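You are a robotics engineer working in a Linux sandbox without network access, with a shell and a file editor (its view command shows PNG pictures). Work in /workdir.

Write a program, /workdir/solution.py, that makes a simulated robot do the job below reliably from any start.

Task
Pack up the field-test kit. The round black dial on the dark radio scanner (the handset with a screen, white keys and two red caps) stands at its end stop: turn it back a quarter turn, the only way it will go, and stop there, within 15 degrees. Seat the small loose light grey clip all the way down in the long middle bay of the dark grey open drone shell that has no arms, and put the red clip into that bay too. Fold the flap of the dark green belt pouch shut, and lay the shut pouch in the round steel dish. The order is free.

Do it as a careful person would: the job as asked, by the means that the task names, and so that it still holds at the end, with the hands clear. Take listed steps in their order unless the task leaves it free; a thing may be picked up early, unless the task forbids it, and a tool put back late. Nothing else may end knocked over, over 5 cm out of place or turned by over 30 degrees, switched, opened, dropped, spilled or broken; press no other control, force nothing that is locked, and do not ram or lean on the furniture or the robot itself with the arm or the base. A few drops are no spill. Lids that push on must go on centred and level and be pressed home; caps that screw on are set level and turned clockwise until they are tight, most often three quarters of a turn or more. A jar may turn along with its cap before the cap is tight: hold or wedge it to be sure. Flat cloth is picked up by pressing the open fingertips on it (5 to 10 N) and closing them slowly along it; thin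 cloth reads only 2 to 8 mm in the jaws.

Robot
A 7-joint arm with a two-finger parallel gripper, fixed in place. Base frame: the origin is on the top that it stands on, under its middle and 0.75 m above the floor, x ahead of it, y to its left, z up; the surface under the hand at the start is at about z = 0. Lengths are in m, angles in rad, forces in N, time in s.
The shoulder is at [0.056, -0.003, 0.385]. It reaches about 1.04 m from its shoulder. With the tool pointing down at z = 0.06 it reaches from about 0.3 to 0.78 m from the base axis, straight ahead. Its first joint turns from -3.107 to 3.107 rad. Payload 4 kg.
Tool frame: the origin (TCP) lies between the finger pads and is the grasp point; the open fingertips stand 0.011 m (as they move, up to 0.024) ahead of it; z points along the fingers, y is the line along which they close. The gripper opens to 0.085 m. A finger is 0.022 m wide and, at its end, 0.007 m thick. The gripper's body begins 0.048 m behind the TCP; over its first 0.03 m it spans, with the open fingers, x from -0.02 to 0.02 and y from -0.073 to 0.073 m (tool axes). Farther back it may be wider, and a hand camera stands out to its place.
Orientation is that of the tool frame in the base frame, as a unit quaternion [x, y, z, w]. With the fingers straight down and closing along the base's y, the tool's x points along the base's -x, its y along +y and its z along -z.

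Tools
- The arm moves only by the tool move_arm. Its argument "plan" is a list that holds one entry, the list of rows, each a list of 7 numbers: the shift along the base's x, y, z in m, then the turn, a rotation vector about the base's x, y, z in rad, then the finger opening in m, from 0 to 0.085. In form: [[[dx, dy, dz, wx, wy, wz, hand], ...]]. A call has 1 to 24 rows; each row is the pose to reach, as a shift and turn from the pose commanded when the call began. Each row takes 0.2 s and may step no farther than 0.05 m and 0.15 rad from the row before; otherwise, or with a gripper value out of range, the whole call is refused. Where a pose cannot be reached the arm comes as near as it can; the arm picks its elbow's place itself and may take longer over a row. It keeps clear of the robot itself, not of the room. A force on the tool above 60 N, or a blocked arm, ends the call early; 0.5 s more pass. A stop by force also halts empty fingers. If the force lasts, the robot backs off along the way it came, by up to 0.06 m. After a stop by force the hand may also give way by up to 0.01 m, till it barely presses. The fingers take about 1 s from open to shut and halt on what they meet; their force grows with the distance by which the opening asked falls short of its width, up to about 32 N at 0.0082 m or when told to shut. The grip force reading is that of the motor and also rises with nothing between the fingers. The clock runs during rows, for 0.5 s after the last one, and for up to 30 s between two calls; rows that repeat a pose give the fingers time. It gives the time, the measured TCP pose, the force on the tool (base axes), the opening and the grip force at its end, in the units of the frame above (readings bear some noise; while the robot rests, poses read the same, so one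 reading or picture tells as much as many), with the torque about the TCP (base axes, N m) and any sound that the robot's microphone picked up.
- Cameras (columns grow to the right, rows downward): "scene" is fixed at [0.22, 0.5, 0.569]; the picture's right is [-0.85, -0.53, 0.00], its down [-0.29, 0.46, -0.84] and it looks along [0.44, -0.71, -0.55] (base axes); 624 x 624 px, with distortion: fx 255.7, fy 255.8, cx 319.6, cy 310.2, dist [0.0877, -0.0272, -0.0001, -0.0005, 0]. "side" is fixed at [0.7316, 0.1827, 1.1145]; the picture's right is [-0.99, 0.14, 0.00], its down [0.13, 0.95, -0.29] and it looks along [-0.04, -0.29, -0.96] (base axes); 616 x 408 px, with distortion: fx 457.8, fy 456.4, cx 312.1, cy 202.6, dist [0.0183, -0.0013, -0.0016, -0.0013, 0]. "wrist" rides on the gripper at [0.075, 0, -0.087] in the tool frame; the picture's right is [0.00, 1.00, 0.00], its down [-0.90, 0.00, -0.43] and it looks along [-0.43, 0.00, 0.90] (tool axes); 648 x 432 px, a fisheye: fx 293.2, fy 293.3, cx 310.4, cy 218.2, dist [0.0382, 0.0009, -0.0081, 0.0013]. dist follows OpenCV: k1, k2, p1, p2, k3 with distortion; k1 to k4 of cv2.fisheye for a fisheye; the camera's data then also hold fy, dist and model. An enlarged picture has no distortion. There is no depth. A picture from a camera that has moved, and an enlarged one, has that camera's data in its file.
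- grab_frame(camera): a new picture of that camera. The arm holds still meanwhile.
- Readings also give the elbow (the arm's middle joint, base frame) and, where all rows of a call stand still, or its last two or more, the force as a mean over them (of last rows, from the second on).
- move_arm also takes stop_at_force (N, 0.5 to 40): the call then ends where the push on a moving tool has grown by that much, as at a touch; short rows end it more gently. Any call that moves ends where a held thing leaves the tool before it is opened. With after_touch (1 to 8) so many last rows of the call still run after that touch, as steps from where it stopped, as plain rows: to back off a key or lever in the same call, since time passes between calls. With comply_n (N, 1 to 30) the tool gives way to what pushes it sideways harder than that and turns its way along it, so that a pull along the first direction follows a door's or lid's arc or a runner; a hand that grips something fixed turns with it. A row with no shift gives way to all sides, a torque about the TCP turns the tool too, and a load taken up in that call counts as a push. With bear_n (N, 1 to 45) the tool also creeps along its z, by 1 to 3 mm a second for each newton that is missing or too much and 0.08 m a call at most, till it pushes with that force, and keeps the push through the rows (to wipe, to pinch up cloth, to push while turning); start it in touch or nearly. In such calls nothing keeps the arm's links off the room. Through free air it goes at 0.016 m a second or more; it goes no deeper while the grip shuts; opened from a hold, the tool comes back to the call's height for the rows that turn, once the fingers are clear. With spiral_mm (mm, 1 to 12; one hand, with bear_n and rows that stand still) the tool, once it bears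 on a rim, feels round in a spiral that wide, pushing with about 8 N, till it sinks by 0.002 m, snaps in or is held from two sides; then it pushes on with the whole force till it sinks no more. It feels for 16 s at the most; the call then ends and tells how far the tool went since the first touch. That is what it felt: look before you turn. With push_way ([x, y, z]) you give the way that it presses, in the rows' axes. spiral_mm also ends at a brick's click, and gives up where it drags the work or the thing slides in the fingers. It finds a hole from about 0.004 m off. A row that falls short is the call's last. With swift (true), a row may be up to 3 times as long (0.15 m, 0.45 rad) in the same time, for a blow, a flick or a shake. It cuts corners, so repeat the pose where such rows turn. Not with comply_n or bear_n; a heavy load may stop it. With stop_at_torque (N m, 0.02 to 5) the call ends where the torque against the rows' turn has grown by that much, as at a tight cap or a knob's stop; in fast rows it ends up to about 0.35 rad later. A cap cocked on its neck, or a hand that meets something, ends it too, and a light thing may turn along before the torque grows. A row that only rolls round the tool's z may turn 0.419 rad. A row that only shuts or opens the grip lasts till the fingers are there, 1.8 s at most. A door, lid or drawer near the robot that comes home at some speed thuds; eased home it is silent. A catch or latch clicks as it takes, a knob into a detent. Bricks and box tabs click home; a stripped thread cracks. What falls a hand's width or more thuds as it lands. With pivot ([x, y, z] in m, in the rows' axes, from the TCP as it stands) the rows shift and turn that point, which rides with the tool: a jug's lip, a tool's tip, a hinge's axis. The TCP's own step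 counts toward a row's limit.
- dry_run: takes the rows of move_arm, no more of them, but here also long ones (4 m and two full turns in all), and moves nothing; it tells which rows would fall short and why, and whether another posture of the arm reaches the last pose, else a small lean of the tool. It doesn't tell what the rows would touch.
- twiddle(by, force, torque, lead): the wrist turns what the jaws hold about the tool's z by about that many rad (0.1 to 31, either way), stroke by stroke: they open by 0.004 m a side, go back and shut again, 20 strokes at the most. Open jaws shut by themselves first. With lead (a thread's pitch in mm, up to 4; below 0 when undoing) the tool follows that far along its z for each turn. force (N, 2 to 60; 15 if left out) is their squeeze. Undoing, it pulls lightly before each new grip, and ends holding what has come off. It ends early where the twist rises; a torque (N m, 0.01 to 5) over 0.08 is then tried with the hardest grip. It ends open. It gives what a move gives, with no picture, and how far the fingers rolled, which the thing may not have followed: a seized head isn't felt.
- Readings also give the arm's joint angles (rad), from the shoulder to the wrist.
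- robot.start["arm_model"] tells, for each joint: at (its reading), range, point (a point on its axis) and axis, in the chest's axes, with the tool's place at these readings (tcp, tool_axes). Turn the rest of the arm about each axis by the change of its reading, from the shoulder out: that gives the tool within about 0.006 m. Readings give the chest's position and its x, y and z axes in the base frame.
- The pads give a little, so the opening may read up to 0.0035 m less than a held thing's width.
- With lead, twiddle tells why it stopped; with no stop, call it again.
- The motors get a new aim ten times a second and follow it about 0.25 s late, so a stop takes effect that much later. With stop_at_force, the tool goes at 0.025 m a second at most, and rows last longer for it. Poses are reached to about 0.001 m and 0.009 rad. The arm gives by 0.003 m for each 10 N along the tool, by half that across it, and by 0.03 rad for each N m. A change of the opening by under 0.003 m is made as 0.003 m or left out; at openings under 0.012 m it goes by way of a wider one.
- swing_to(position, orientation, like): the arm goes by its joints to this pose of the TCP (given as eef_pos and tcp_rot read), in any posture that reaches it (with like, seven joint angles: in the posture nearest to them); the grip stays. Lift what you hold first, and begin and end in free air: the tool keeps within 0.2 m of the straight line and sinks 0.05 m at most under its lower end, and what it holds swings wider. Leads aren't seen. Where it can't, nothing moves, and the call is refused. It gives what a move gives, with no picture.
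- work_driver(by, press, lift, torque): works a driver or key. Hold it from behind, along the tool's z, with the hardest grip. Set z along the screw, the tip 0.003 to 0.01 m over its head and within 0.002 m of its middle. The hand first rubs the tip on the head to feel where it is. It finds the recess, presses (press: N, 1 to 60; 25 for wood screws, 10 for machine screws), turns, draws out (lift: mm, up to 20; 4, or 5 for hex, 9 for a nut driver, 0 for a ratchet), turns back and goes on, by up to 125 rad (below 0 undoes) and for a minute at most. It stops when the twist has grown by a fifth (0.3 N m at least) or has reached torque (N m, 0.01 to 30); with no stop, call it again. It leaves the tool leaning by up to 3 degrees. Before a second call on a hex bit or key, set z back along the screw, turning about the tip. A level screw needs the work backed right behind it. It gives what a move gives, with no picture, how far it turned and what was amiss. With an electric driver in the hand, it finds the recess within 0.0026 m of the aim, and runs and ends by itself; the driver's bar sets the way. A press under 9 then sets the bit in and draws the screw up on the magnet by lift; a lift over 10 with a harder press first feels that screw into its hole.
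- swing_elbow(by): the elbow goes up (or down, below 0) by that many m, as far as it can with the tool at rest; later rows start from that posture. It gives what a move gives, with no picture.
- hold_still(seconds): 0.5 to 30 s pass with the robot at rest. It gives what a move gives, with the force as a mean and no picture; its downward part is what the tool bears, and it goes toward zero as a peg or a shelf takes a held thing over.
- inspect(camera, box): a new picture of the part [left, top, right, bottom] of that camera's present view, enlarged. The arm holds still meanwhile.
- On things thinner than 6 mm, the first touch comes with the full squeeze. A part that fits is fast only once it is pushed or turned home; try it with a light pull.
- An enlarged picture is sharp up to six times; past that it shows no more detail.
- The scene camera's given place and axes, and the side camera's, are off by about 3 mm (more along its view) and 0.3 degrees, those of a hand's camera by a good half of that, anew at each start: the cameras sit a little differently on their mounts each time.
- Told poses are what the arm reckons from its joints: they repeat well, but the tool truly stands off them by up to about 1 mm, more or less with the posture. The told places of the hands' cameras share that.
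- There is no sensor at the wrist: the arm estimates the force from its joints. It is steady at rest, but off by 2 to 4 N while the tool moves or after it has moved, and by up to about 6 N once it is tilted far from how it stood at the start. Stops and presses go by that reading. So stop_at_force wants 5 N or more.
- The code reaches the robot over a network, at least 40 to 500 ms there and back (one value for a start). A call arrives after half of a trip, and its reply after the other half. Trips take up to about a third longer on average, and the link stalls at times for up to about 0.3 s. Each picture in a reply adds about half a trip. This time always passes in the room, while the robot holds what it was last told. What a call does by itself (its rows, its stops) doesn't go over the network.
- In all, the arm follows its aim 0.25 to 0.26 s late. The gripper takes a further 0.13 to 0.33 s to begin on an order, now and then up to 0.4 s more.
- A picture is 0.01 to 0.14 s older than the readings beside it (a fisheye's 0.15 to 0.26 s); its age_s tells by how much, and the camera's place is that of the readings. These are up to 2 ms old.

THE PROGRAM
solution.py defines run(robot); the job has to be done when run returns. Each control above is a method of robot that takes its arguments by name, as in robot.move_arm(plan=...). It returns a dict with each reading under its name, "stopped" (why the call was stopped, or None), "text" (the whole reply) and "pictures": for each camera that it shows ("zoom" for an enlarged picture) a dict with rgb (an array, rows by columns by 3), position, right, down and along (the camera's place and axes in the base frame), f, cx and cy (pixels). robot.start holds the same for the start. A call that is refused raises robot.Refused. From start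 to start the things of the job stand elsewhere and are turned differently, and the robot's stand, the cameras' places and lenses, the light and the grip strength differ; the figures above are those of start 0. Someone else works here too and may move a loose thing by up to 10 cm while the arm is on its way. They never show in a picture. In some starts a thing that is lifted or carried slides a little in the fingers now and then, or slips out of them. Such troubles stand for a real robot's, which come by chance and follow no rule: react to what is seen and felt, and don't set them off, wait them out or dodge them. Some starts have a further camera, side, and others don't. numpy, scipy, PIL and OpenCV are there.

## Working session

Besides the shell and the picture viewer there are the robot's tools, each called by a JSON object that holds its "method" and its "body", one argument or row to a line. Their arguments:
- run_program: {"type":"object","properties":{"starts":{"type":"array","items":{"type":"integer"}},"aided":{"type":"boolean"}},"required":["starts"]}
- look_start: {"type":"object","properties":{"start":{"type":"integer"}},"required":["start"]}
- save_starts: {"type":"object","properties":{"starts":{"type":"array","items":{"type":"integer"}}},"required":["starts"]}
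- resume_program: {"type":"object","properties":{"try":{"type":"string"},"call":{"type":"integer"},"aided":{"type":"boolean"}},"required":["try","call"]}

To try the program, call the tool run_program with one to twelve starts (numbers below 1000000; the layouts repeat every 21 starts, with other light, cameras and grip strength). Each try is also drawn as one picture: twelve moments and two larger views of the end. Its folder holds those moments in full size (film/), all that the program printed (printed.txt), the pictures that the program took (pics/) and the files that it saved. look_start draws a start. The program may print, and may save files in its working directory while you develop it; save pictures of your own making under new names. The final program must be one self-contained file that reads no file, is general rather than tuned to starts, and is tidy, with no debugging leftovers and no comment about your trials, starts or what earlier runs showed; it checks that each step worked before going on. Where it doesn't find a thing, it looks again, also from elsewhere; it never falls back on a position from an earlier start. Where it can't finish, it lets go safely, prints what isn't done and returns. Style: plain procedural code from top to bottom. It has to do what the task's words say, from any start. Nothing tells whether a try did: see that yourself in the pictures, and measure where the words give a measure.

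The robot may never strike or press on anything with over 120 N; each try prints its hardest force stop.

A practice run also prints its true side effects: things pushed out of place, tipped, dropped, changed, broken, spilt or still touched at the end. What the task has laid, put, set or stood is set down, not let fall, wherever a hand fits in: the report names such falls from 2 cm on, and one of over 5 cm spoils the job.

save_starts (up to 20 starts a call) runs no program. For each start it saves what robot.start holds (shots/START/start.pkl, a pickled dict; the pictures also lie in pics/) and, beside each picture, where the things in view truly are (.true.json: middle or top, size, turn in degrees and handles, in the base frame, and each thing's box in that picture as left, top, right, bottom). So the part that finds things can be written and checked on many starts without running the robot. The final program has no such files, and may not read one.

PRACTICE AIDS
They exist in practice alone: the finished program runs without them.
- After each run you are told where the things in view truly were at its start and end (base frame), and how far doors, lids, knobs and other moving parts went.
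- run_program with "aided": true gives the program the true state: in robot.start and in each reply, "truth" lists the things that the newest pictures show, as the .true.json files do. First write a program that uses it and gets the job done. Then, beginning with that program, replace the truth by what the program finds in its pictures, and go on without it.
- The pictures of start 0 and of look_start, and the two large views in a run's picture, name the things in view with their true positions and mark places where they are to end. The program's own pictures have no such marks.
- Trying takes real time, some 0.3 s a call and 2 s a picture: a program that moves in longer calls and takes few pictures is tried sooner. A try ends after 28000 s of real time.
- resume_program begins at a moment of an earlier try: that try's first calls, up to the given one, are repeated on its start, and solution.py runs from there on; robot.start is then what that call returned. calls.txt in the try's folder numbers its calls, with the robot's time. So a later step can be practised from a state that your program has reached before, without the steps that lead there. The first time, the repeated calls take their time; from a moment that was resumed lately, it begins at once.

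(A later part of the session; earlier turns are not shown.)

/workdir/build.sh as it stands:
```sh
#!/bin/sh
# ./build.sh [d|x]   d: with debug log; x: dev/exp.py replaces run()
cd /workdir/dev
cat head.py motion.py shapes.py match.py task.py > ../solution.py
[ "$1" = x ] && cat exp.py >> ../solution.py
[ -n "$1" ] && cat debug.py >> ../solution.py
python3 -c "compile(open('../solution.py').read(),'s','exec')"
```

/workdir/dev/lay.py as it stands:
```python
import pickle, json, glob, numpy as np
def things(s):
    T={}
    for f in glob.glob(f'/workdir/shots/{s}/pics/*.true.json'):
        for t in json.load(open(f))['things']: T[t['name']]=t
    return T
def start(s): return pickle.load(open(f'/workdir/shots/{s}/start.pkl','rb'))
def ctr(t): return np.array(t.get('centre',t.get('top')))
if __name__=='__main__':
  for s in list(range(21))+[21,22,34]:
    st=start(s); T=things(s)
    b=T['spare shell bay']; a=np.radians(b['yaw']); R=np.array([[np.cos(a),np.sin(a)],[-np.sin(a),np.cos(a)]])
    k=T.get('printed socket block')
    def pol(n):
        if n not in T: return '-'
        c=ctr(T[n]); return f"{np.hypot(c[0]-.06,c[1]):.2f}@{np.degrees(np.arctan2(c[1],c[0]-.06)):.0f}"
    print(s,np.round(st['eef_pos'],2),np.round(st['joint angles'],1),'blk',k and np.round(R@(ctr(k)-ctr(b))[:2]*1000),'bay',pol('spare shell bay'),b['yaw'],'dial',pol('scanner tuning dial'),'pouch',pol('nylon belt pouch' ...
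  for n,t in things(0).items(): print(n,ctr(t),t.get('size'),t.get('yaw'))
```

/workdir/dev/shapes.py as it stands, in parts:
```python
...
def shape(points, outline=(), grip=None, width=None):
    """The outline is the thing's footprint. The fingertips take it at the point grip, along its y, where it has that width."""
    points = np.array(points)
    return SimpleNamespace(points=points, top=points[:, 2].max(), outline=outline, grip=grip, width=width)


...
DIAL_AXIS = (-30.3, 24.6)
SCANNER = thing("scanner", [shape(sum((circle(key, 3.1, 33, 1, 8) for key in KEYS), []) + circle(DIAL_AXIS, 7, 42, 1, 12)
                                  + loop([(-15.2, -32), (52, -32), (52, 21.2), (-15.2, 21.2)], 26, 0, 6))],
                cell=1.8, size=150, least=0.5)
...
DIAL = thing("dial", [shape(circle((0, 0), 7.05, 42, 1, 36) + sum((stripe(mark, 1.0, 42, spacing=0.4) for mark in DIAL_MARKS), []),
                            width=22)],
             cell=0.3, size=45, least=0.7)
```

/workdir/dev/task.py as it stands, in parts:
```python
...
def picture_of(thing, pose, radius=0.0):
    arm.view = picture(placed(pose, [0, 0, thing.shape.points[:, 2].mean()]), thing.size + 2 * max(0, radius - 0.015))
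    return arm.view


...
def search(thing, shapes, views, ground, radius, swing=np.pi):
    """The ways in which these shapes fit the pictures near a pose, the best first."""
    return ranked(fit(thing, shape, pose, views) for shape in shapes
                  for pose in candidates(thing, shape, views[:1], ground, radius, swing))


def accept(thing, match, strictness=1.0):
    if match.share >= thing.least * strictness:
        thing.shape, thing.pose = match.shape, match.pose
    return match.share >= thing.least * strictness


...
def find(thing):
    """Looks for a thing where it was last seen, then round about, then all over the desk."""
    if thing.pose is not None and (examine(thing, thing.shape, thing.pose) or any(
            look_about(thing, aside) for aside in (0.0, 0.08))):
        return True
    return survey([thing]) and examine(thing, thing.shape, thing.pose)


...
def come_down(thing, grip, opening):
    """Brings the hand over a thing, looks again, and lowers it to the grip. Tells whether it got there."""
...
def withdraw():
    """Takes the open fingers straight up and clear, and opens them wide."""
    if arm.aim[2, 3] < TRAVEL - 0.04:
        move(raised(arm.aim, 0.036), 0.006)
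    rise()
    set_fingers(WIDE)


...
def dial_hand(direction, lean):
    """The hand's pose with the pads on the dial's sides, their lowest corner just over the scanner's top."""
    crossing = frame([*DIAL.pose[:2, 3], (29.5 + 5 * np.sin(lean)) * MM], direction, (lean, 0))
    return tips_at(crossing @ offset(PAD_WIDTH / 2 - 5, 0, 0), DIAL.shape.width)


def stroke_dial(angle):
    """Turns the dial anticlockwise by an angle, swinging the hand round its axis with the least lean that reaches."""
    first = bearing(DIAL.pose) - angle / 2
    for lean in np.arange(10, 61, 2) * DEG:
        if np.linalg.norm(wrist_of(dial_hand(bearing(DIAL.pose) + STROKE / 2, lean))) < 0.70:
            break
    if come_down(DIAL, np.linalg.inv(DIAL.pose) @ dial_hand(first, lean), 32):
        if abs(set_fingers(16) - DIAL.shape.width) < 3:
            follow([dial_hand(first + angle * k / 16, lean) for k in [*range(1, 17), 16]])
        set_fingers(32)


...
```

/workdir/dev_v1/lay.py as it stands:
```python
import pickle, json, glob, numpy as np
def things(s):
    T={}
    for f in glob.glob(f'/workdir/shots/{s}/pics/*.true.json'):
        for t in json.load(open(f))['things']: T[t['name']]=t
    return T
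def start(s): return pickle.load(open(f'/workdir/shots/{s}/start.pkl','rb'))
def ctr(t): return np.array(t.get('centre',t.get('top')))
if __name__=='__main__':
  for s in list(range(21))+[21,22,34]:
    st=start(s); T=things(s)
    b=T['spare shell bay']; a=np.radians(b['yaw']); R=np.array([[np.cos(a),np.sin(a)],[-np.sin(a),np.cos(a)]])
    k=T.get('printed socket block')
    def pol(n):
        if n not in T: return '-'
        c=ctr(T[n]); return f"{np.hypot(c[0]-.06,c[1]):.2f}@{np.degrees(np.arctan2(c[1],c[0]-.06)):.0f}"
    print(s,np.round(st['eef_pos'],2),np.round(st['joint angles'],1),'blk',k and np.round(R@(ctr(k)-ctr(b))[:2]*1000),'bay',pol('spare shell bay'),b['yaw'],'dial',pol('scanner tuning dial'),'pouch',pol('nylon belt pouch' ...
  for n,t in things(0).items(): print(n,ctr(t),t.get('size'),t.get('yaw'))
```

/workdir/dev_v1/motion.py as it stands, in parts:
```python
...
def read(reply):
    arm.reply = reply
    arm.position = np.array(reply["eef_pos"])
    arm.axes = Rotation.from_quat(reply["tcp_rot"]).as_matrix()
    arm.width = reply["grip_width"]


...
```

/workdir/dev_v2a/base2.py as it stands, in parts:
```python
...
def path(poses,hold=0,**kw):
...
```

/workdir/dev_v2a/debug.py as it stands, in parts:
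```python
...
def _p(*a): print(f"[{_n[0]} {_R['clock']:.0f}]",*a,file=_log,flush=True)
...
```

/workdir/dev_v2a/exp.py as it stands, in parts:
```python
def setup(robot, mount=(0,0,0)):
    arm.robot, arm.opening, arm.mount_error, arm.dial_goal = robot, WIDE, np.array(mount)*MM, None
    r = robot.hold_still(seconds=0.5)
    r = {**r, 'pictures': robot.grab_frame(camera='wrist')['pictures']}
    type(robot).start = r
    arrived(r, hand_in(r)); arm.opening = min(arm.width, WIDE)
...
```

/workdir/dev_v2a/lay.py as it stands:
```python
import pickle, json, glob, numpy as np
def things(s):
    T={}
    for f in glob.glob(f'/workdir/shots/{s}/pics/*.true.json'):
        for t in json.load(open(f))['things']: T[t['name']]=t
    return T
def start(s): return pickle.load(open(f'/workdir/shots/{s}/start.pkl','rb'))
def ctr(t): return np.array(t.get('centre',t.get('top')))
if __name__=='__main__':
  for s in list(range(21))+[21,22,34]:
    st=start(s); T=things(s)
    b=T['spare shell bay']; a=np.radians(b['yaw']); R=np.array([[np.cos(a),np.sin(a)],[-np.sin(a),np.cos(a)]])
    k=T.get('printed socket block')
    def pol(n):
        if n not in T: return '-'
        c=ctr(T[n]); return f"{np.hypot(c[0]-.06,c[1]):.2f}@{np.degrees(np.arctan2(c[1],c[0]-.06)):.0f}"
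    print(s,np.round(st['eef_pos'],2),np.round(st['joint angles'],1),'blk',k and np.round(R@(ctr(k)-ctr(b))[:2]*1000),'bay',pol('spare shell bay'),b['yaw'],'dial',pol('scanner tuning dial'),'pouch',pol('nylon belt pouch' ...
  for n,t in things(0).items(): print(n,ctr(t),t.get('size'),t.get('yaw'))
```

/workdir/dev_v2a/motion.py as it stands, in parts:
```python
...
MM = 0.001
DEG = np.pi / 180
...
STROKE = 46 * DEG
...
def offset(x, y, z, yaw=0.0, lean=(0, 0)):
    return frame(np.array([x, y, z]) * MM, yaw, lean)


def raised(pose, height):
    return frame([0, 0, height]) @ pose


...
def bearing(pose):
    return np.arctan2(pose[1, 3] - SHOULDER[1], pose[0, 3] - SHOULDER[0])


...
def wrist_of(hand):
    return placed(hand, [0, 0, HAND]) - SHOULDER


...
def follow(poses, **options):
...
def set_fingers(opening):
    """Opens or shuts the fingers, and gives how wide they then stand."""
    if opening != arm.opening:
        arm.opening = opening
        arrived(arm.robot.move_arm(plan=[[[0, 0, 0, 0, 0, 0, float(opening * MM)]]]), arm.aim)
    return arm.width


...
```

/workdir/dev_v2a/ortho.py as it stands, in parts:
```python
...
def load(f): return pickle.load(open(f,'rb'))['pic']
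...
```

```bash
cd /workdir; cat dev/exp0.py; sed -n 11,20p dev/exp.py; grep "drone shell.*\] *$" runs/020_start4/log.txt | head -2; sed -n 165,170p runs/020_start4/calls.txt | cut -c1-120
```

```text
def setup(robot, mount=(0,0,0)):
    arm.robot, arm.opening, arm.mount_error, arm.dial_goal = robot, WIDE, np.array(mount)*MM, None
    r = robot.hold_still(seconds=0.5)
    r = {**r, 'pictures': robot.grab_frame(camera='wrist')['pictures']}
    type(robot).start = r
    arrived(r, hand_in(r)); arm.opening = min(arm.width, WIDE)
def truth(name):
    arm.robot.inspect(camera='wrist', box=[110,20,510,420])
    t=_T[name]; _p('TRUTH', name, _r(t.get('centre',t.get('top')),1e3), 'y',t.get('yaw'), 't',t.get('tilt')); return t
def run(robot):
    setup(robot, (0,0,0))
    GREY.pose = offset(505.8,-119.8,0,57*DEG)
    def meas(tag):
        v=picture_of(GREY,GREY.pose); m=search(GREY,[GREY.shape],[v],GREY.pose,0.008,0.2)[0]
        _p('MEAS',tag,round(m.share,2),_r(m.pose[:2,3],1e3),_r(v['position'],1e3),v.get('age_s'))
    for aside in (0.03,-0.03,0.03,0.0,-0.03,0.0,0.08,-0.08):
        look_over(GREY.pose,aside)
        meas(aside); meas('again')
        arrived(robot.hold_still(seconds=1.0),arm.aim); meas('held')
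[31 80] OK drone shell s0 0.93 [647.5,-61.8,0.0] y-131 t0 T[647.0,-63.0,2.0] y-131.0 t  [-0.0,-0.4,-2.7]
165 290.9 s swing_to
166 292.2 s hold_still
167 292.4 s inspect
168 294.4 s swing_to
169 295.6 s hold_still
170 295.8 s inspect
```

```bash
cd /workdir; cat dev/exp0.py > dev/exp.py; cat >> dev/exp.py <<'E'
def stroke_dial(angle, press):
    first = bearing(DIAL.pose) - angle / 2
    for lean in np.arange(10, 61, 2) * DEG:
        if np.linalg.norm(wrist_of(dial_hand(bearing(DIAL.pose) + STROKE / 2, lean))) < 0.70:
            break
    if come_down(DIAL, np.linalg.inv(DIAL.pose) @ dial_hand(first, lean), 32):
        if abs(set_fingers(16) - DIAL.shape.width) < 3:
            follow([raised(dial_hand(first, lean), -press*MM)]*2)
            follow([raised(dial_hand(first + angle * k / 16, lean), -press*MM) for k in [*range(1, 17), 16]])
        set_fingers(32)
def run(robot):
    setup(robot, (0,-0.4,-2.7))
    SCANNER.pose = offset(807,-237.3,0,-137*DEG)
    for press,angle in ((1.5,46),(1.5,46),(-0.7,-46),(2.5,46),(0,-46),(1.5,-40),(-0.7,46),(1,46)):
        find(SCANNER)
        DIAL.pose = SCANNER.pose @ offset(*DIAL_AXIS, 0)
        accept(DIAL, search(DIAL, DIAL.shapes, [picture_of(DIAL, DIAL.pose)], DIAL.pose, 0.006)[0])
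        _p('PRESS',press,angle)
        stroke_dial(angle*DEG, press); withdraw()
    find(SCANNER)
E
./build.sh x
```

```text
(no output)
```

{"method": "resume_program", "body": {
  "try": "020_start4",
  "call": 168,
  "aided": true
}}

```text
start 4: the program ran to its end; ended at 535 s after 157 calls; force stops 0; side effects: none; picture: runs/021_start4/film.png
truly, at the start (base frame, m): scanner tuning dial middle [0.847, -0.235, 0.034], turned to 180.0 degrees (shut 0.0, open 180.0); grey printed clip middle [0.542, 0.113, 0.01], turned -110.0 degrees; spare shell bay top [0.647, -0.063, 0.002], turned -131.0 degrees; red printed clip middle [0.53, -0.022, 0.011], turned 96.0 degrees; pouch flap middle [0.522, -0.218, 0.019], turned to -0.0 degrees (shut 93.0, open 0.0); nylon belt pouch middle [0.585, -0.176, 0.016], turned -146.0 degrees; steel parts dish middle [0.994, -0.161, 0.021], turned -129.0 degrees; vented cover middle [0.321, -0.019, 0.046], turned 180.0 degrees; drone frame middle [0.337, -0.015, 0.03], turned 180.0 degrees; plastic spatula middle [0.672, 0.072, 0.011], turned 1.0 degrees
truly, at the end (base frame, m): scanner tuning dial middle [0.848, -0.236, 0.034], turned to 110.6 degrees (shut 0.0, open 180.0); grey printed clip middle [0.624, -0.087, 0.012], turned 0.0 degrees; spare shell bay top [0.647, -0.063, 0.002], turned -131.0 degrees; red printed clip middle [0.64, -0.07, 0.013], turned -149.0 degrees; pouch flap middle [0.964, -0.157, 0.041], turned to 93.0 degrees (shut 93.0, open 0.0); nylon belt pouch middle [0.996, -0.163, 0.03], turned 170.0 degrees; steel parts dish middle [0.994, -0.161, 0.021], turned -129.0 degrees; scanner level down button middle [0.806, -0.23, 0.029], slid to -0.0 (shut 0.0,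 open 0.001); scanner hold button middle [0.801, -0.218, 0.029], slid to -0.0 (shut 0.0, open 0.001); scanner power button middle [0.809, -0.221, 0.029], slid to -0.0 (shut 0.0, open 0.001); scanner sweep button middle [0.817, -0.223, 0.029], slid to -0.0 (shut 0.0, open 0.001); scanner level up button middle [0.812, -0.211, 0.029], slid to -0.0 (shut 0.0, open 0.001); radio scanner middle [0.815, -0.258, 0.013], turned -107.0 degrees; dust cap middle [0.822, -0.195, 0.017], turned -107.0 degrees; dust cap middle [0.839, -0.2, 0.017], turned -107.0 degrees; felt marker middle [0.763, -0.197, 0.006], turned -64.0 degrees
truly, parts that move: scanner tuning dial turns from 0 (shut) to 180 (open) degrees: 180 at the start, 85.1 to 180 on the way, 110.6 at the end; pouch flap turns from 93 (shut) to 0 (open) degrees: -0 at the start, -0 to 93 on the way, 93 at the end; left control key slides from 0 (shut) to 1 (open) mm: -0 at the start, -0 to -0 on the way, -0 at the end; left shift key slides from 0 (shut) to 1 (open) mm: -0 at the start, -0 to -0 on the way, -0 at the end; caps lock key slides from 0 (shut) to 1 (open) mm: -0 at the start, -0 to -0 on the way, -0 at the end; tab key slides from 0 (shut) to 1 (open) mm: -0 at the start, -0 to -0 on the way, -0 at the end; backtick key slides from 0 (shut) to 1 (open) mm: -0 at the start, -0 to -0 on the way, -0 at the end; pipe key slides from 0 (shut) to 1 (open) mm: -0 at the start, -0 to -0 on the way, -0 at the end
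```

```bash
cd /workdir; grep -A2 "PRESS\|OK scanner\|fingers 16" runs/021_start4/log.txt | grep -v "come\|swing\|^--" | sed 's/ J\[[^]]*\]//' | cut -c1-110
```

```text
[5 298] OK scanner s0 0.85 [806.8,-237.4,0.0] y-137 t0 T[807.0,-238.0,13.0] y-136.0 t0  
[7 300] OK dial s0 0.96 [845.8,-234.7,0.0] y-6 t0 T[847.0,-235.0,34.0] y t 180.0 
[7 300] PRESS 1.5 46
[15 312]  fingers 16 21.6 31.0 [-1.6,0.2,0.5]
[16 314]  mv 1 [842.2,-231.1,56.0] w21.6 e [0.2,0.2,1.4] F [-2.4,0.3,2.4] 
[17 318]  mv 1 [840.8,-235.2,56.0] w21.6 e [-0.0,0.0,1.4] F [-1.3,-1.0,1.7] 
[24 328] OK scanner s0 0.87 [806.8,-237.5,0.0] y-137 t0 T[807.0,-238.0,13.0] y-136.0 t0  
[26 329] OK dial s0 0.96 [845.7,-234.7,0.0] y40 t0 T[847.0,-234.0,34.0] y t 133.8 
[26 329] PRESS 1.5 46
[34 342]  fingers 16 22.1 33.4 [-2.4,-0.4,-1.6]
[35 343]  mv 1 [842.0,-230.9,55.9] w22.1 e [0.1,0.1,1.3] F [-3.5,0.6,1.1] 
[36 347]  mv 1 [840.9,-234.9,56.1] w22.1 e [0.2,0.0,1.5] F [-2.6,-1.1,2.0] 
[43 357] OK scanner s0 0.85 [807.0,-237.7,0.0] y-136 t0 T[807.0,-238.0,13.0] y-135.0 t0  
[45 359] OK dial s0 0.96 [845.8,-234.3,0.0] y86 t0 T[846.0,-234.0,34.0] y t 89.2 
[45 359] PRESS -0.7 -46
[53 371]  fingers 16 22.1 30.9 [-2.1,-1.9,1.1]
[54 372]  mv 1 [840.3,-234.9,56.5] w22.1 e [-0.1,-0.0,-0.3] F [-2.2,-1.6,1.7] 
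[55 376]  mv 1 [842.0,-230.4,56.3] w22.1 e [0.5,0.6,-0.5] F [-1.3,-0.9,-0.9] 
[62 386] OK scanner s0 0.87 [806.3,-235.0,0.0] y-141 t0 T[806.0,-235.0,13.0] y-140.0 t0  
[64 388] OK dial s0 0.96 [845.4,-235.0,0.0] y40 t0 T[846.0,-235.0,34.0] y t 129.5 
[64 388] PRESS 2.5 46
[72 401]  fingers 16 22.1 30.7 [-1.6,-0.4,-0.3]
[73 402]  mv 1 [841.4,-231.8,56.4] w22.1 e [-0.0,-0.1,2.8] F [-4.2,0.3,3.6] 
[74 406]  mv 1 [841.2,-235.7,56.4] w22.1 e [1.0,-0.1,2.8] F [-1.0,-0.8,4.2] 
[81 416] OK scanner s0 0.87 [807.2,-235.7,0.0] y-140 t0 T[807.0,-236.0,13.0] y-139.0 t0  
[83 418] OK dial s0 0.96 [846.2,-234.9,0.0] y86 t0 T[847.0,-235.0,34.0] y t 85.4 
[83 418] PRESS 0 -46
[91 430]  fingers 16 22.1 30.5 [-2.3,-1.1,-0.5]
[92 431]  mv 1 [841.1,-235.4,55.9] w22.1 e [0.0,0.1,-0.2] F [-2.1,-1.5,-0.7] 
[93 435]  mv 1 [842.4,-231.5,55.9] w22.1 e [0.2,0.0,-0.2] F [-3.5,0.1,0.7] 
[100 445] OK scanner s0 0.85 [807.3,-236.2,0.0] y-139 t0 T[807.0,-237.0,13.0] y-139.0 t0  
[102 447] OK dial s0 0.96 [846.3,-235.2,0.0] y40 t0 T[847.0,-235.0,34.0] y t 130.9 
[102 447] PRESS 1.5 -40
[110 459]  fingers 16 21.3 30.5 [-2.0,-2.2,0.1]
[111 460]  mv 1 [841.2,-235.8,56.4] w21.3 e [0.4,-0.1,1.8] F [-3.4,-2.0,3.8] 
[112 464]  mv 1 [842.0,-232.5,56.3] w21.3 e [0.2,-0.3,1.7] F [-3.4,0.2,2.8] 
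[119 474] OK scanner s0 0.86 [807.3,-237.1,0.0] y-139 t0 T[807.0,-237.0,13.0] y-139.0 t0  
[121 476] OK dial s0 0.96 [846.4,-236.3,0.0] y1 t0 T[847.0,-236.0,34.0] y t 169.9 
[121 476] PRESS -0.7 46
[129 488]  fingers 16 21.3 29.8 [-1.1,1.1,-1.1]
[130 490]  mv 1 [842.1,-232.8,56.5] w21.3 e [-0.3,0.1,-0.3] F [-1.5,0.5,-1.9] 
[131 494]  mv 1 [841.4,-236.5,56.5] w21.3 e [0.2,0.3,-0.3] F [-1.8,-2.5,-2.7] 
[138 505] OK scanner s0 0.89 [814.3,-257.2,0.0] y-108 t0 T[814.0,-258.0,13.0] y-107.0 t0  
[140 506] OK dial s0 0.96 [846.9,-236.0,0.0] y47 t0 T[848.0,-236.0,34.0] y t 156.2 
[140 506] PRESS 1 46
[148 518]  fingers 16 22.1 30.7 [-1.4,-0.3,-0.9]
[149 520]  mv 1 [843.4,-232.3,55.9] w22.1 e [0.2,0.3,0.8] F [-1.5,-0.4,0.5] 
[150 524]  mv 1 [842.5,-236.4,55.7] w22.1 e [0.5,0.1,0.6] F [-2.1,-2.1,3.7] 
[157 534] OK scanner s0 0.82 [814.9,-257.4,0.0] y-107 t0 T[815.0,-258.0,13.0] y-107.0 t0  
```

```bash
cd /workdir; python3 - <<'E'
p='/workdir/dev/task.py'; s=open(p).read()
s=s.replace('''    """Turns the dial anticlockwise by an angle, swinging the hand round its axis with the least lean that reaches."""''',
'''    """Turns the dial anticlockwise by an angle, swinging the hand round its axis with the least lean that reaches.
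    It bears down a little, or the light scanner would turn along."""''')
s=s.replace('''            follow([dial_hand(first + angle * k / 16, lean) for k in [*range(1, 17), 16]])
''','''            way = [dial_hand(first + angle * k / 16, lean) for k in [0, 0, *range(17), 16, 16]]
            follow([raised(hand, -2 * MM) for hand in way] + way[-1:])
''')
open(p,'w').write(s)
E
cat > dev/ev.py <<'E'
# events in aided runs: things that jumped while not held
import sys,pickle,glob,numpy as np
N=['spare shell bay','grey printed clip','red printed clip','nylon belt pouch','radio scanner','steel parts dish']
for r in sys.argv[1:]:
    D=pickle.load(open(r+'/views.pkl','rb')); last={}; out=[]
    for d in D:
        for n in N:
            t=d['truth'].get(n)
            if not t: continue
            c=np.array(t.get('centre',t.get('top')))*1e3
            if n in last and np.linalg.norm(c-last[n])>5 and c[2]<40 and last[n][2]<40: out.append(f"{d['call']}:{n.split()[-2 if 'pouch' not in n and 'dish' not in n else -1] if 'clip' not in n else n.split()[0]}{np.round(c-last[n]).astype(int).tolist()}")
            last[n]=c
    print(r.split('/')[-1],D[-1]['call'],*out)
E
python3 dev/ev.py runs/017* runs/019* runs/020*; grep -h "slide " runs/020*/log.txt | sed 's/ T\[.*//' | awk '{$1="";$2="";print}' | sort | paste - - - | cut -c1-170
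```

```text
017_start10 220
017_start16 180
017_start3 181
017_start5 180
019_start11 347
019_start13 594
019_start15 240
019_start20 271
019_start7 240
019_start8 240
019_start9 240
020_start0 240
020_start1 240
020_start11 241
020_start12 240
020_start13 271
020_start14 241
020_start17 240
020_start18 241
020_start19 241
020_start2 240 161:grey[-4, -5, 0]
020_start4 258 206:radio[2, -9, 0]
020_start6 240
  slide grey clip [-0.0] true [-0.3,0.9,0.2]	  slide grey clip [-0.2] true [-1.4,1.8,-0.7]	  slide grey clip [-0.3] true [0.5,1.5,0.6]
  slide grey clip [-0.5] true [-0.7,1.1,0.3]	  slide grey clip [-1.3] true [-1.4,1.4,0.4]	  slide grey clip [-1.8] true [-1.0,2.5,0.2]
  slide grey clip [0.2] true [0.1,1.3,0.7]	  slide grey clip [0.4] true [-0.3,0.9,-0.1]	  slide grey clip [0.7] true [2.3,-1.1,-0.1]
  slide grey clip [1.7] true [1.2,0.3,-0.1]	  slide grey clip [2.6] true [2.4,1.7,-0.1]	  slide grey clip [3.4] true [2.4,0.6,0.1]
  slide pouch [-1.5] true [-4.5,-0.5,-0.6]	  slide pouch [0.3] true [-2.7,0.4,-0.5]	  slide pouch [0.4] true [1.8,0.7,-2.0]
  slide pouch [0.5] true [-0.3,0.3,0.1]	  slide pouch [0.9] true [-0.1,0.2,-0.6]	  slide pouch [0.9] true [-1.4,0.6,0.8]
  slide pouch [0.9] true [1.0,-0.4,0.1]	  slide pouch [1.0] true [0.3,0.2,0.4]	  slide pouch [1.4] true [-0.2,0.0,0.6]
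  slide pouch [1.4] true [-0.5,1.3,0.3]	  slide pouch [1.6] true [0.4,0.1,0.3]	  slide pouch [1.6] true [3.6,0.4,-2.3]
  slide red clip [-0.2] true [3.6,0.0,0.6]	  slide red clip [-0.7] true [1.9,0.5,0.2]	  slide red clip [0.4] true [2.7,-0.3,-0.5]
  slide red clip [0.4] true [3.7,-0.4,0.5]	  slide red clip [0.5] true [3.2,-0.1,0.8]	  slide red clip [0.7] true [3.2,0.0,0.6]
  slide red clip [0.7] true [3.5,-0.7,-0.1]	  slide red clip [0.8] true [4.3,0.2,0.1]	  slide red clip [0.9] true [4.2,0.1,0.6]
  slide red clip [2.2] true [3.6,0.1,0.5]	  slide red clip [2.8] true [4.5,-0.3,0.2]	  slide red clip [4.0] true [5.6,-0.0,-1.0]
```

```bash
cd /workdir; cat > /tmp/t3.py <<'E'
import sys,glob,pickle,re; sys.path.insert(0,'dev')
from lay import *
N=['spare shell bay','grey printed clip','red printed clip','nylon belt pouch','scanner tuning dial','steel parts dish']
for r in sorted(glob.glob('runs/01[79]*')+glob.glob('runs/020*')):
    s=int(r.split('start')[1]); T=things(s); D=pickle.load(open(r+'/views.pkl','rb')); out=[]
    for n in N:
        f=[d['truth'][n] for d in D if n in d['truth']]
        if f and n in T and np.linalg.norm(ctr(f[0])-ctr(T[n]))>0.003: out.append((n,ctr(T[n]),ctr(f[0])))
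    if out: print(r,out)
E
python3 /tmp/t3.py; grep -l "left the\|thud" runs/*/log.txt; grep -h "left the\|thud" runs/*/log.txt | cut -c1-200 | head; ./build.sh d
```

```text
runs/013_start7/log.txt
runs/014_start7/log.txt
[48 149]  follow False p[1009.0, -67.2, 90.4] J[0.0, 1.5, 0.6, 0.5, -1.0, 0.3, 0.5] elb[0.48, 0.01, 0.4] w7.3 err [-0.6, 0.3, -1.2] F [-1.8, -2.1, 2.2] stopped in row 5: the held thing left the tool; 
[43 228]  follow False p[470.8, -154.6, 87.6] J[0.2, 1.1, 0.0, 1.8, -2.0, -1.0, 0.3] elb[0.42, 0.07, 0.58] w27.5 err [-0.2, -0.6, 0.0] F [1.3, 2.7, 1.1] stopped in row 6: the held thing left the tool;
```

{"method": "run_program", "body": {
  "starts": [21,22,23,24,25,26,27,28,29,30,31,32],
  "aided": true
}}

```text
start 21: the program ran to its end; ended at 723 s after 427 calls; force stops 0; side effects: none; picture: runs/022_start21/film.png
truly, at the start (base frame, m): scanner tuning dial middle [0.847, -0.234, 0.034], turned to 180.0 degrees (shut 0.0, open 180.0); grey printed clip middle [0.499, -0.023, 0.01], turned -83.0 degrees; spare shell bay top [0.647, -0.063, 0.002], turned -131.0 degrees; red printed clip middle [0.526, -0.094, 0.011], turned 156.0 degrees; pouch flap middle [0.522, -0.218, 0.019], turned to -0.0 degrees (shut 93.0, open 0.0); nylon belt pouch middle [0.586, -0.176, 0.016], turned -146.0 degrees; steel parts dish middle [1.037, 0.067, 0.021], turned 139.0 degrees; desktop computer middle [0.238, -0.473, 0.341], turned -178.0 degrees; computer power button middle [0.171, -0.435, 0.147], slid to -0.0 (shut 0.0, open 0.002); monitor riser middle [0.237, -0.453, 0.069], turned -178.0 degrees; earbud case lid middle [0.21, -0.405, 0.066], turned to -0.0 degrees (shut 0.0, open 110.0); earbud case middle [0.188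, -0.405, 0.066], turned -178.0 degrees; gift card middle [0.098, -0.419, 0.072], turned -85.0 degrees; flight controller box middle [0.109, -0.438, 0.064], turned -178.0 degrees; rainbow paint tube middle [0.083, -0.379, 0.063], turned 170.0 degrees; f nine key middle [0.252, -0.31, 0.01], slid to -0.0 (shut 0.0, open 0.001)
truly, at the end (base frame, m): scanner tuning dial middle [0.847, -0.234, 0.034], turned to 91.6 degrees (shut 0.0, open 180.0); grey printed clip middle [0.625, -0.086, 0.012], turned -4.0 degrees; spare shell bay top [0.647, -0.061, 0.002], turned -132.0 degrees; red printed clip middle [0.646, -0.067, 0.013], turned -160.0 degrees; pouch flap middle [1.005, 0.065, 0.041], turned to 93.0 degrees (shut 93.0, open 0.0); nylon belt pouch middle [1.037, 0.067, 0.03], turned -176.0 degrees; steel parts dish middle [1.037, 0.067, 0.021], turned 139.0 degrees; scanner sweep button middle [0.825, -0.208, 0.029], slid to -0.0 (shut 0.0, open 0.001); scanner level up button middle [0.826, -0.195, 0.029], slid to -0.0 (shut 0.0, open 0.001); radio scanner middle [0.807, -0.238, 0.013], turned -135.0 degrees; felt marker middle [0.763, -0.197, 0.006], turned -74.0 degrees; dust cap middle [0.842, -0.186, 0.017], turned -135.0 degrees; dust cap middle [0.855, -0.198, 0.017], turned -135.0 degrees; aerial plug middle [0.768, -0.308, 0.01], turned -135.0 degrees; washer bag middle [0.73, -0.278, 0.001], turned 180.0 degrees; handwritten note middle [0.698, -0.216, 0.001], its own corners [[0.794, -0.155, 0.001], [0.697, -0.102, 0.0], [0.602, -0.278, 0.002], [0.699, -0.33, 0.002]], 100% lying open
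truly, parts that move: scanner tuning dial turns from 0 (shut) to 180 (open) degrees: 180 at the start, 91.6 to 180 on the way, 91.6 at the end; pouch flap turns from 93 (shut) to 0 (open) degrees: -0 at the start, -0 to 93 on the way, 93 at the end; computer power button slides from 0 (shut) to 2 (open) mm: -0 at the start, -0 to -0 on the way, -0 at the end; earbud case lid turns from 0 (shut) to 110 (open) degrees: -0 at the start, -0 to -0 on the way, -0 at the end; f nine key slides from 0 (shut) to 1 (open) mm: -0 at the start, -0 to -0 on the way, -0 at the end; left control key slides from 0 (shut) to 1 (open) mm: -0 at the start, -0 to -0 on the way, -0 at the end; left shift key slides from 0 (shut) to 1 (open) mm: -0 at the start, -0 to -0 on the way, -0 at the end; caps lock key slides from 0 (shut) to 1 (open) mm: -0 at the start, -0 to -0 on the way, -0 at the end
All done.

start 22: the program ran to its end; ended at 382 s after 241 calls; force stops 0; side effects: none; picture: runs/022_start22/film.png
truly, at the start (base frame, m): scanner tuning dial middle [0.797, -0.234, 0.034], turned to 180.0 degrees (shut 0.0, open 180.0); grey printed clip middle [0.478, 0.037, 0.01], turned -66.0 degrees; spare shell bay top [0.597, -0.063, 0.002], turned -131.0 degrees; red printed clip middle [0.457, 0.085, 0.011], turned -69.0 degrees; pouch flap middle [0.472, -0.218, 0.019], turned to -0.0 degrees (shut 93.0, open 0.0); nylon belt pouch middle [0.536, -0.176, 0.016], turned -146.0 degrees; steel parts dish middle [1.026, -0.084, 0.021], turned 49.0 degrees; vented cover middle [0.271, -0.019, 0.046], turned 180.0 degrees; drone frame middle [0.287, -0.015, 0.03], turned 180.0 degrees; plastic spatula middle [0.622, 0.072, 0.011], turned 1.0 degrees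; printed socket block middle [0.615, -0.048, 0.017], turned 180.0 degrees; spare drone shell middle [0.59, -0.071, 0.016], turned 180.0 degrees; small screwdriver middle [0.626, -0.015, 0.005], turned 167.0 degrees
truly, at the end (base frame, m): scanner tuning dial middle [0.797, -0.233, 0.034], turned to 90.5 degrees (shut 0.0, open 180.0); grey printed clip middle [0.576, -0.086, 0.012], turned 6.0 degrees; spare shell bay top [0.597, -0.063, 0.002], turned -131.0 degrees; red printed clip middle [0.592, -0.065, 0.013], turned -155.0 degrees; pouch flap middle [0.995, -0.082, 0.041], turned to 93.0 degrees (shut 93.0, open 0.0); nylon belt pouch middle [1.027, -0.084, 0.03], turned 175.0 degrees; steel parts dish middle [1.026, -0.084, 0.021], turned 49.0 degrees; scanner sweep button middle [0.775, -0.207, 0.029], slid to -0.0 (shut 0.0, open 0.001); scanner level up button middle [0.776, -0.194, 0.029], slid to -0.0 (shut 0.0, open 0.001); radio scanner middle [0.757, -0.237, 0.013], turned -135.0 degrees; felt marker middle [0.713, -0.197, 0.006], turned -34.0 degrees; dust cap middle [0.793, -0.185, 0.017], turned -135.0 degrees; dust cap middle [0.805, -0.197, 0.017], turned -135.0 degrees; aerial plug middle [0.717, -0.306, 0.01], turned -135.0 degrees; washer bag middle [0.68, -0.278, 0.001], turned 180.0 degrees; handwritten note middle [0.648, -0.217, 0.001], its own corners [[0.744, -0.155, 0.001], [0.647, -0.103, 0.0], [0.553, -0.28, 0.002], [0.65, -0.331, 0.001]], 100% lying open
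truly, parts that move: scanner tuning dial turns from 0 (shut) to 180 (open) degrees: 180 at the start, 90.4 to 180 on the way, 90.5 at the end; pouch flap turns from 93 (shut) to 0 (open) degrees: -0 at the start, -0 to 93 on the way, 93 at the end; left control key slides from 0 (shut) to 1 (open) mm: -0 at the start, -0 to -0 on the way, -0 at the end; left shift key slides from 0 (shut) to 1 (open) mm: -0 at the start, -0 to -0 on the way, -0 at the end; caps lock key slides from 0 (shut) to 1 (open) mm: -0 at the start, -0 to -0 on the way, -0 at the end; tab key slides from 0 (shut) to 1 (open) mm: -0 at the start, -0 to -0 on the way, -0 at the end; backtick key slides from 0 (shut) to 1 (open) mm: -0 at the start, -0 to -0 on the way, -0 at the end; pipe key slides from 0 (shut) to 1 (open) mm: -0 at the start, -0 to -0 on the way, -0 at the end
All done.

start 23: the program ran to its end; ended at 477 s after 267 calls; force stops 0; side effects: none; picture: runs/022_start23/film.png
truly, at the start (base frame, m): scanner tuning dial middle [0.847, -0.235, 0.034], turned to 180.0 degrees (shut 0.0, open 180.0); grey printed clip middle [0.539, -0.069, 0.01], turned 24.0 degrees; spare shell bay top [0.647, -0.063, 0.002], turned -131.0 degrees; red printed clip middle [0.524, -0.001, 0.011], turned 108.0 degrees; pouch flap middle [0.522, -0.218, 0.019], turned to -0.0 degrees (shut 93.0, open 0.0); nylon belt pouch middle [0.585, -0.176, 0.016], turned -146.0 degrees; steel parts dish middle [1.013, 0.057, 0.021], turned -53.0 degrees; plastic spatula middle [0.672, 0.072, 0.011], turned 1.0 degrees; printed socket block middle [0.665, -0.048, 0.017], turned 180.0 degrees; spare drone shell middle [0.64, -0.072, 0.016], turned 180.0 degrees; small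 screwdriver middle [0.676, -0.016, 0.005], turned 167.0 degrees; vented cover middle [0.321, -0.019, 0.046], turned 180.0 degrees; printer spares bag middle [0.769, -0.101, 0.012], turned -64.0 degrees; jumper wire bag middle [0.653, -0.167, 0.001], turned 180.0 degrees; drone frame middle [0.337, -0.015, 0.03], turned 180.0 degrees; left control key middle [0.437, -0.21, 0.005], slid to -0.0 (shut 0.0, open 0.001)
truly, at the end (base frame, m): scanner tuning dial middle [0.847, -0.234, 0.034], turned to 91.3 degrees (shut 0.0, open 180.0); grey printed clip middle [0.627, -0.085, 0.012], turned 7.0 degrees; spare shell bay top [0.647, -0.063, 0.002], turned -130.0 degrees; red printed clip middle [0.644, -0.065, 0.013], turned -162.0 degrees; pouch flap middle [0.984, 0.054, 0.041], turned to 93.0 degrees (shut 93.0, open 0.0); nylon belt pouch middle [1.016, 0.056, 0.03], turned -176.0 degrees; steel parts dish middle [1.013, 0.057, 0.021], turned -53.0 degrees; scanner sweep button middle [0.825, -0.208, 0.029], slid to -0.0 (shut 0.0, open 0.001); radio scanner middle [0.807, -0.238, 0.013], turned -135.0 degrees; felt marker middle [0.763, -0.197, 0.006], turned -60.0 degrees; dust cap middle [0.843, -0.186, 0.017], turned -135.0 degrees; dust cap middle [0.855, -0.199, 0.017], turned -135.0 degrees; aerial plug middle [0.767, -0.308, 0.01], turned -135.0 degrees; washer bag middle [0.73, -0.279, 0.001], turned 180.0 degrees; handwritten note middle [0.698, -0.217, 0.001], its own corners [[0.794, -0.155, 0.001], [0.697, -0.103, 0.0], [0.602, -0.278, 0.002], [0.699, -0.331, 0.002]], 100% lying open; printer spares bag middle [0.769, -0.101, 0.012], turned -64.0 degrees
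truly, parts that move: scanner tuning dial turns from 0 (shut) to 180 (open) degrees: 180 at the start, 91.3 to 180 on the way, 91.3 at the end; pouch flap turns from 93 (shut) to 0 (open) degrees: -0 at the start, -0 to 93 on the way, 93 at the end; left control key slides from 0 (shut) to 1 (open) mm: -0 at the start, -0 to -0 on the way, -0 at the end; left shift key slides from 0 (shut) to 1 (open) mm: -0 at the start, -0 to -0 on the way, -0 at the end; caps lock key slides from 0 (shut) to 1 (open) mm: -0 at the start, -0 to -0 on the way, -0 at the end; tab key slides from 0 (shut) to 1 (open) mm: -0 at the start, -0 to -0 on the way, -0 at the end; backtick key slides from 0 (shut) to 1 (open) mm: -0 at the start, -0 to -0 on the way, -0 at the end; escape key slides from 0 (shut) to 1 (open) mm: -0 at the start, -0 to -0 on the way, -0 at the end
All done.

start 24: the program ran to its end; ended at 421 s after 250 calls; force stops 0; side effects: none; picture: runs/022_start24/film.png
truly, at the start (base frame, m): scanner tuning dial middle [0.847, -0.235, 0.034], turned to 180.0 degrees (shut 0.0, open 180.0); grey printed clip middle [0.542, 0.114, 0.01], turned -173.0 degrees; spare shell bay top [0.647, -0.063, 0.002], turned -131.0 degrees; red printed clip middle [0.53, -0.018, 0.011], turned 62.0 degrees; pouch flap middle [0.537, -0.076, 0.019], turned to -0.0 degrees (shut 93.0, open 0.0); nylon belt pouch middle [0.529, -0.153, 0.016], turned 84.0 degrees; steel parts dish middle [1.032, -0.042, 0.021], turned 143.0 degrees; plastic spatula middle [0.672, 0.072, 0.011], turned 1.0 degrees; vented cover middle [0.321, -0.019, 0.046], turned 180.0 degrees; printed socket block middle [0.665, -0.048, 0.017], turned 180.0 degrees; small screwdriver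 middle [0.676, -0.016, 0.005], turned 167.0 degrees; spare drone shell middle [0.64, -0.072, 0.016], turned 180.0 degrees; drone frame middle [0.337, -0.015, 0.03], turned 180.0 degrees; printer spares bag middle [0.769, -0.101, 0.012], turned -64.0 degrees; jumper wire bag middle [0.653, -0.167, 0.001], turned 180.0 degrees; left control key middle [0.437, -0.21, 0.005], slid to -0.0 (shut 0.0, open 0.001)
truly, at the end (base frame, m): scanner tuning dial middle [0.846, -0.235, 0.034], turned to 91.6 degrees (shut 0.0, open 180.0); grey printed clip middle [0.628, -0.083, 0.012], turned 5.0 degrees; spare shell bay top [0.647, -0.063, 0.002], turned -131.0 degrees; red printed clip middle [0.642, -0.063, 0.013], turned -166.0 degrees; pouch flap middle [1.001, -0.042, 0.041], turned to 93.0 degrees (shut 93.0, open 0.0); nylon belt pouch middle [1.033, -0.044, 0.03], turned 178.0 degrees; steel parts dish middle [1.032, -0.042, 0.021], turned 143.0 degrees; scanner sweep button middle [0.825, -0.209, 0.029], slid to -0.0 (shut 0.0, open 0.001); scanner level up button middle [0.827, -0.196, 0.029], slid to -0.0 (shut 0.0, open 0.001); radio scanner middle [0.807, -0.239, 0.013], turned -136.0 degrees; felt marker middle [0.763, -0.197, 0.006], turned -33.0 degrees; dust cap middle [0.843, -0.187, 0.017], turned -136.0 degrees; dust cap middle [0.856, -0.2, 0.017], turned -136.0 degrees; aerial plug middle [0.766, -0.307, 0.01], turned -136.0 degrees; washer bag middle [0.73, -0.279, 0.001], turned 180.0 degrees; handwritten note middle [0.698, -0.217, 0.001], its own corners [[0.794, -0.155, 0.001], [0.697, -0.103, 0.0], [0.603, -0.28, 0.002], [0.7, -0.331, 0.001]], 100% lying open
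truly, parts that move: scanner tuning dial turns from 0 (shut) to 180 (open) degrees: 180 at the start, 91.5 to 180 on the way, 91.6 at the end; pouch flap turns from 93 (shut) to 0 (open) degrees: -0 at the start, -0 to 93 on the way, 93 at the end; left control key slides from 0 (shut) to 1 (open) mm: -0 at the start, -0 to -0 on the way, -0 at the end; left shift key slides from 0 (shut) to 1 (open) mm: -0 at the start, -0 to -0 on the way, -0 at the end; function key slides from 0 (shut) to 1 (open) mm: -0 at the start, -0 to -0 on the way, -0 at the end; pipe key slides from 0 (shut) to 1 (open) mm: -0 at the start, -0 to -0 on the way, -0 at the end; caps lock key slides from 0 (shut) to 1 (open) mm: -0 at the start, -0 to -0 on the way, -0 at the end; left alt key slides from 0 (shut) to 1 (open) mm: -0 at the start, -0 to -0 on the way, -0 at the end
All done.

start 25: the program ran to its end; ended at 360 s after 241 calls; force stops 0; side effects: none; picture: runs/022_start25/film.png
truly, at the start (base frame, m): scanner tuning dial middle [0.847, -0.235, 0.034], turned to 180.0 degrees (shut 0.0, open 180.0); grey printed clip middle [0.542, 0.113, 0.01], turned -110.0 degrees; spare shell bay top [0.647, -0.063, 0.002], turned -131.0 degrees; red printed clip middle [0.53, -0.022, 0.011], turned 96.0 degrees; pouch flap middle [0.522, -0.218, 0.019], turned to -0.0 degrees (shut 93.0, open 0.0); nylon belt pouch middle [0.585, -0.176, 0.016], turned -146.0 degrees; steel parts dish middle [0.994, -0.161, 0.021], turned -129.0 degrees; lid middle [0.493, -0.379, 0.099], turned 155.0 degrees; letter x key middle [0.383, -0.23, 0.006], slid to -0.0 (shut 0.0, open 0.001); left alt key middle [0.387, -0.212, 0.005], slid to -0.0 (shut 0.0, open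 0.001); letter z key middle [0.401, -0.23, 0.006], slid to -0.0 (shut 0.0, open 0.001); letter s key middle [0.392, -0.248, 0.007], slid to -0.0 (shut 0.0, open 0.001); letter c key middle [0.364, -0.231, 0.006], slid to -0.0 (shut 0.0, open 0.001); function key middle [0.412, -0.211, 0.005], slid to -0.0 (shut 0.0, open 0.001); letter d key middle [0.374, -0.249, 0.007], slid to -0.0 (shut 0.0, open 0.001); pipe key middle [0.419, -0.229, 0.006], slid to -0.0 (shut 0.0, open 0.001)
truly, at the end (base frame, m): scanner tuning dial middle [0.846, -0.235, 0.034], turned to 90.9 degrees (shut 0.0, open 180.0); grey printed clip middle [0.624, -0.088, 0.012], turned -13.0 degrees; spare shell bay top [0.647, -0.063, 0.002], turned -131.0 degrees; red printed clip middle [0.645, -0.069, 0.013], turned -149.0 degrees; pouch flap middle [0.964, -0.157, 0.041], turned to 93.0 degrees (shut 93.0, open 0.0); nylon belt pouch middle [0.995, -0.162, 0.03], turned 170.0 degrees; steel parts dish middle [0.994, -0.161, 0.021], turned -129.0 degrees; scanner sweep button middle [0.824, -0.209, 0.029], slid to -0.0 (shut 0.0, open 0.001); scanner level up button middle [0.826, -0.196, 0.029], slid to -0.0 (shut 0.0, open 0.001); radio scanner middle [0.806, -0.239, 0.013], turned -135.0 degrees; felt marker middle [0.763, -0.197, 0.006], turned -31.0 degrees; dust cap middle [0.842, -0.187, 0.017], turned -135.0 degrees; dust cap middle [0.855, -0.2, 0.017], turned -135.0 degrees; aerial plug middle [0.766, -0.308, 0.01], turned -135.0 degrees; washer bag middle [0.73, -0.279, 0.001], turned 180.0 degrees; handwritten note middle [0.698, -0.217, 0.001], its own corners [[0.794, -0.155, 0.001], [0.697, -0.103, 0.0], [0.603, -0.28, 0.002], [0.7, -0.331, 0.001]], 100% lying open
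truly, parts that move: scanner tuning dial turns from 0 (shut) to 180 (open) degrees: 180 at the start, 90.9 to 180 on the way, 90.9 at the end; pouch flap turns from 93 (shut) to 0 (open) degrees: -0 at the start, -0 to 93 on the way, 93 at the end; letter x key slides from 0 (shut) to 1 (open) mm: -0 at the start, -0 to -0 on the way, -0 at the end; left alt key slides from 0 (shut) to 1 (open) mm: -0 at the start, -0 to -0 on the way, -0 at the end; letter z key slides from 0 (shut) to 1 (open) mm: -0 at the start, -0 to -0 on the way, -0 at the end; letter s key slides from 0 (shut) to 1 (open) mm: -0 at the start, -0 to -0 on the way, -0 at the end; letter c key slides from 0 (shut) to 1 (open) mm: -0 at the start, -0 to -0 on the way, -0 at the end; function key slides from 0 (shut) to 1 (open) mm: -0 at the start, -0 to -0 on the way, -0 at the end
All done.

start 26: the program ran to its end; ended at 366 s after 241 calls; force stops 0; side effects: none; picture: runs/022_start26/film.png
truly, at the start (base frame, m): scanner tuning dial middle [0.847, -0.235, 0.034], turned to 180.0 degrees (shut 0.0, open 180.0); grey printed clip middle [0.501, 0.025, 0.01], turned 38.0 degrees; spare shell bay top [0.647, -0.063, 0.002], turned -131.0 degrees; red printed clip middle [0.525, -0.09, 0.011], turned 116.0 degrees; pouch flap middle [0.522, -0.218, 0.019], turned to -0.0 degrees (shut 93.0, open 0.0); nylon belt pouch middle [0.585, -0.176, 0.016], turned -146.0 degrees; steel parts dish middle [0.993, -0.038, 0.021], turned 21.0 degrees; plastic spatula middle [0.672, 0.072, 0.011], turned 1.0 degrees; printed socket block middle [0.665, -0.048, 0.017], turned 180.0 degrees; small screwdriver middle [0.676, -0.016, 0.005], turned 167.0 degrees; spare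 drone shell middle [0.64, -0.072, 0.016], turned 180.0 degrees; vented cover middle [0.321, -0.019, 0.046], turned 180.0 degrees; drone frame middle [0.337, -0.015, 0.03], turned 180.0 degrees; printer spares bag middle [0.769, -0.101, 0.012], turned -64.0 degrees; jumper wire bag middle [0.653, -0.167, 0.001], turned 180.0 degrees
truly, at the end (base frame, m): scanner tuning dial middle [0.846, -0.235, 0.034], turned to 91.2 degrees (shut 0.0, open 180.0); grey printed clip middle [0.631, -0.082, 0.012], turned 4.0 degrees; spare shell bay top [0.647, -0.063, 0.002], turned -131.0 degrees; red printed clip middle [0.649, -0.064, 0.013], turned -163.0 degrees; pouch flap middle [0.962, -0.038, 0.041], turned to 93.0 degrees (shut 93.0, open 0.0); nylon belt pouch middle [0.994, -0.04, 0.03], turned 178.0 degrees; steel parts dish middle [0.993, -0.038, 0.021], turned 21.0 degrees; scanner sweep button middle [0.825, -0.209, 0.029], slid to -0.0 (shut 0.0, open 0.001); scanner level up button middle [0.826, -0.196, 0.029], slid to -0.0 (shut 0.0, open 0.001); radio scanner middle [0.806, -0.239, 0.013], turned -136.0 degrees; felt marker middle [0.763, -0.197, 0.006], turned -33.0 degrees; dust cap middle [0.843, -0.187, 0.017], turned -136.0 degrees; dust cap middle [0.855, -0.199, 0.017], turned -136.0 degrees; aerial plug middle [0.766, -0.308, 0.01], turned -136.0 degrees; washer bag middle [0.73, -0.279, 0.001], turned 180.0 degrees; handwritten note middle [0.698, -0.217, 0.001], its own corners [[0.794, -0.155, 0.001], [0.697, -0.103, 0.0], [0.603, -0.28, 0.002], [0.7, -0.331, 0.001]], 100% lying open
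truly, parts that move: scanner tuning dial turns from 0 (shut) to 180 (open) degrees: 180 at the start, 91.1 to 180 on the way, 91.2 at the end; pouch flap turns from 93 (shut) to 0 (open) degrees: -0 at the start, -0 to 93 on the way, 93 at the end; left control key slides from 0 (shut) to 1 (open) mm: -0 at the start, -0 to -0 on the way, -0 at the end; left shift key slides from 0 (shut) to 1 (open) mm: -0 at the start, -0 to -0 on the way, -0 at the end; caps lock key slides from 0 (shut) to 1 (open) mm: -0 at the start, -0 to -0 on the way, -0 at the end; tab key slides from 0 (shut) to 1 (open) mm: -0 at the start, -0 to -0 on the way, -0 at the end; backtick key slides from 0 (shut) to 1 (open) mm: -0 at the start, -0 to -0 on the way, -0 at the end; pipe key slides from 0 (shut) to 1 (open) mm: -0 at the start, -0 to -0 on the way, -0 at the end
All done.

start 27: the program ran to its end; ended at 368 s after 255 calls; force stops 0; side effects: none; picture: runs/022_start27/film.png
truly, at the start (base frame, m): scanner tuning dial middle [0.897, -0.235, 0.034], turned to 180.0 degrees (shut 0.0, open 180.0); grey printed clip middle [0.562, 0.104, 0.01], turned 148.0 degrees; spare shell bay top [0.697, -0.063, 0.002], turned -131.0 degrees; red printed clip middle [0.573, -0.026, 0.011], turned 78.0 degrees; pouch flap middle [0.572, -0.218, 0.019], turned to -0.0 degrees (shut 93.0, open 0.0); nylon belt pouch middle [0.635, -0.176, 0.016], turned -146.0 degrees; steel parts dish middle [1.005, -0.009, 0.021], turned 101.0 degrees; desktop computer middle [0.287, -0.473, 0.341], turned -178.0 degrees; lid middle [0.543, -0.379, 0.099], turned 155.0 degrees; pocket notebook middle [0.509, -0.399, 0.072], turned -178.0 degrees; flux bottle middle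 [0.543, -0.379, 0.052], turned 155.0 degrees; f one key middle [0.464, -0.304, 0.01], slid to -0.0 (shut 0.0, open 0.001); two key middle [0.458, -0.283, 0.009], slid to -0.0 (shut 0.0, open 0.001); f two key middle [0.446, -0.305, 0.01], slid to -0.0 (shut 0.0, open 0.001); one key middle [0.476, -0.283, 0.009], slid to -0.0 (shut 0.0, open 0.001); escape key middle [0.495, -0.303, 0.01], slid to -0.0 (shut 0.0, open 0.001)
truly, at the end (base frame, m): scanner tuning dial middle [0.897, -0.234, 0.034], turned to 91.5 degrees (shut 0.0, open 180.0); grey printed clip middle [0.675, -0.088, 0.012], turned 3.0 degrees; spare shell bay top [0.697, -0.063, 0.002], turned -131.0 degrees; red printed clip middle [0.692, -0.069, 0.013], turned -163.0 degrees; pouch flap middle [0.974, -0.009, 0.041], turned to 93.0 degrees (shut 93.0, open 0.0); nylon belt pouch middle [1.006, -0.009, 0.03], turned 179.0 degrees; steel parts dish middle [1.005, -0.009, 0.021], turned 101.0 degrees; scanner sweep button middle [0.876, -0.208, 0.029], slid to -0.0 (shut 0.0, open 0.001); scanner level up button middle [0.877, -0.195, 0.029], slid to -0.0 (shut 0.0, open 0.001); radio scanner middle [0.858, -0.238, 0.013], turned -135.0 degrees; felt marker middle [0.813, -0.197, 0.006], turned -31.0 degrees; dust cap middle [0.893, -0.185, 0.017], turned -135.0 degrees; dust cap middle [0.906, -0.198, 0.017], turned -135.0 degrees; aerial plug middle [0.818, -0.307, 0.01], turned -135.0 degrees; washer bag middle [0.78, -0.279, 0.001], turned 180.0 degrees; handwritten note middle [0.748, -0.217, 0.001], its own corners [[0.844, -0.155, 0.001], [0.747, -0.103, 0.0], [0.653, -0.28, 0.002], [0.75, -0.331, 0.001]], 100% lying open
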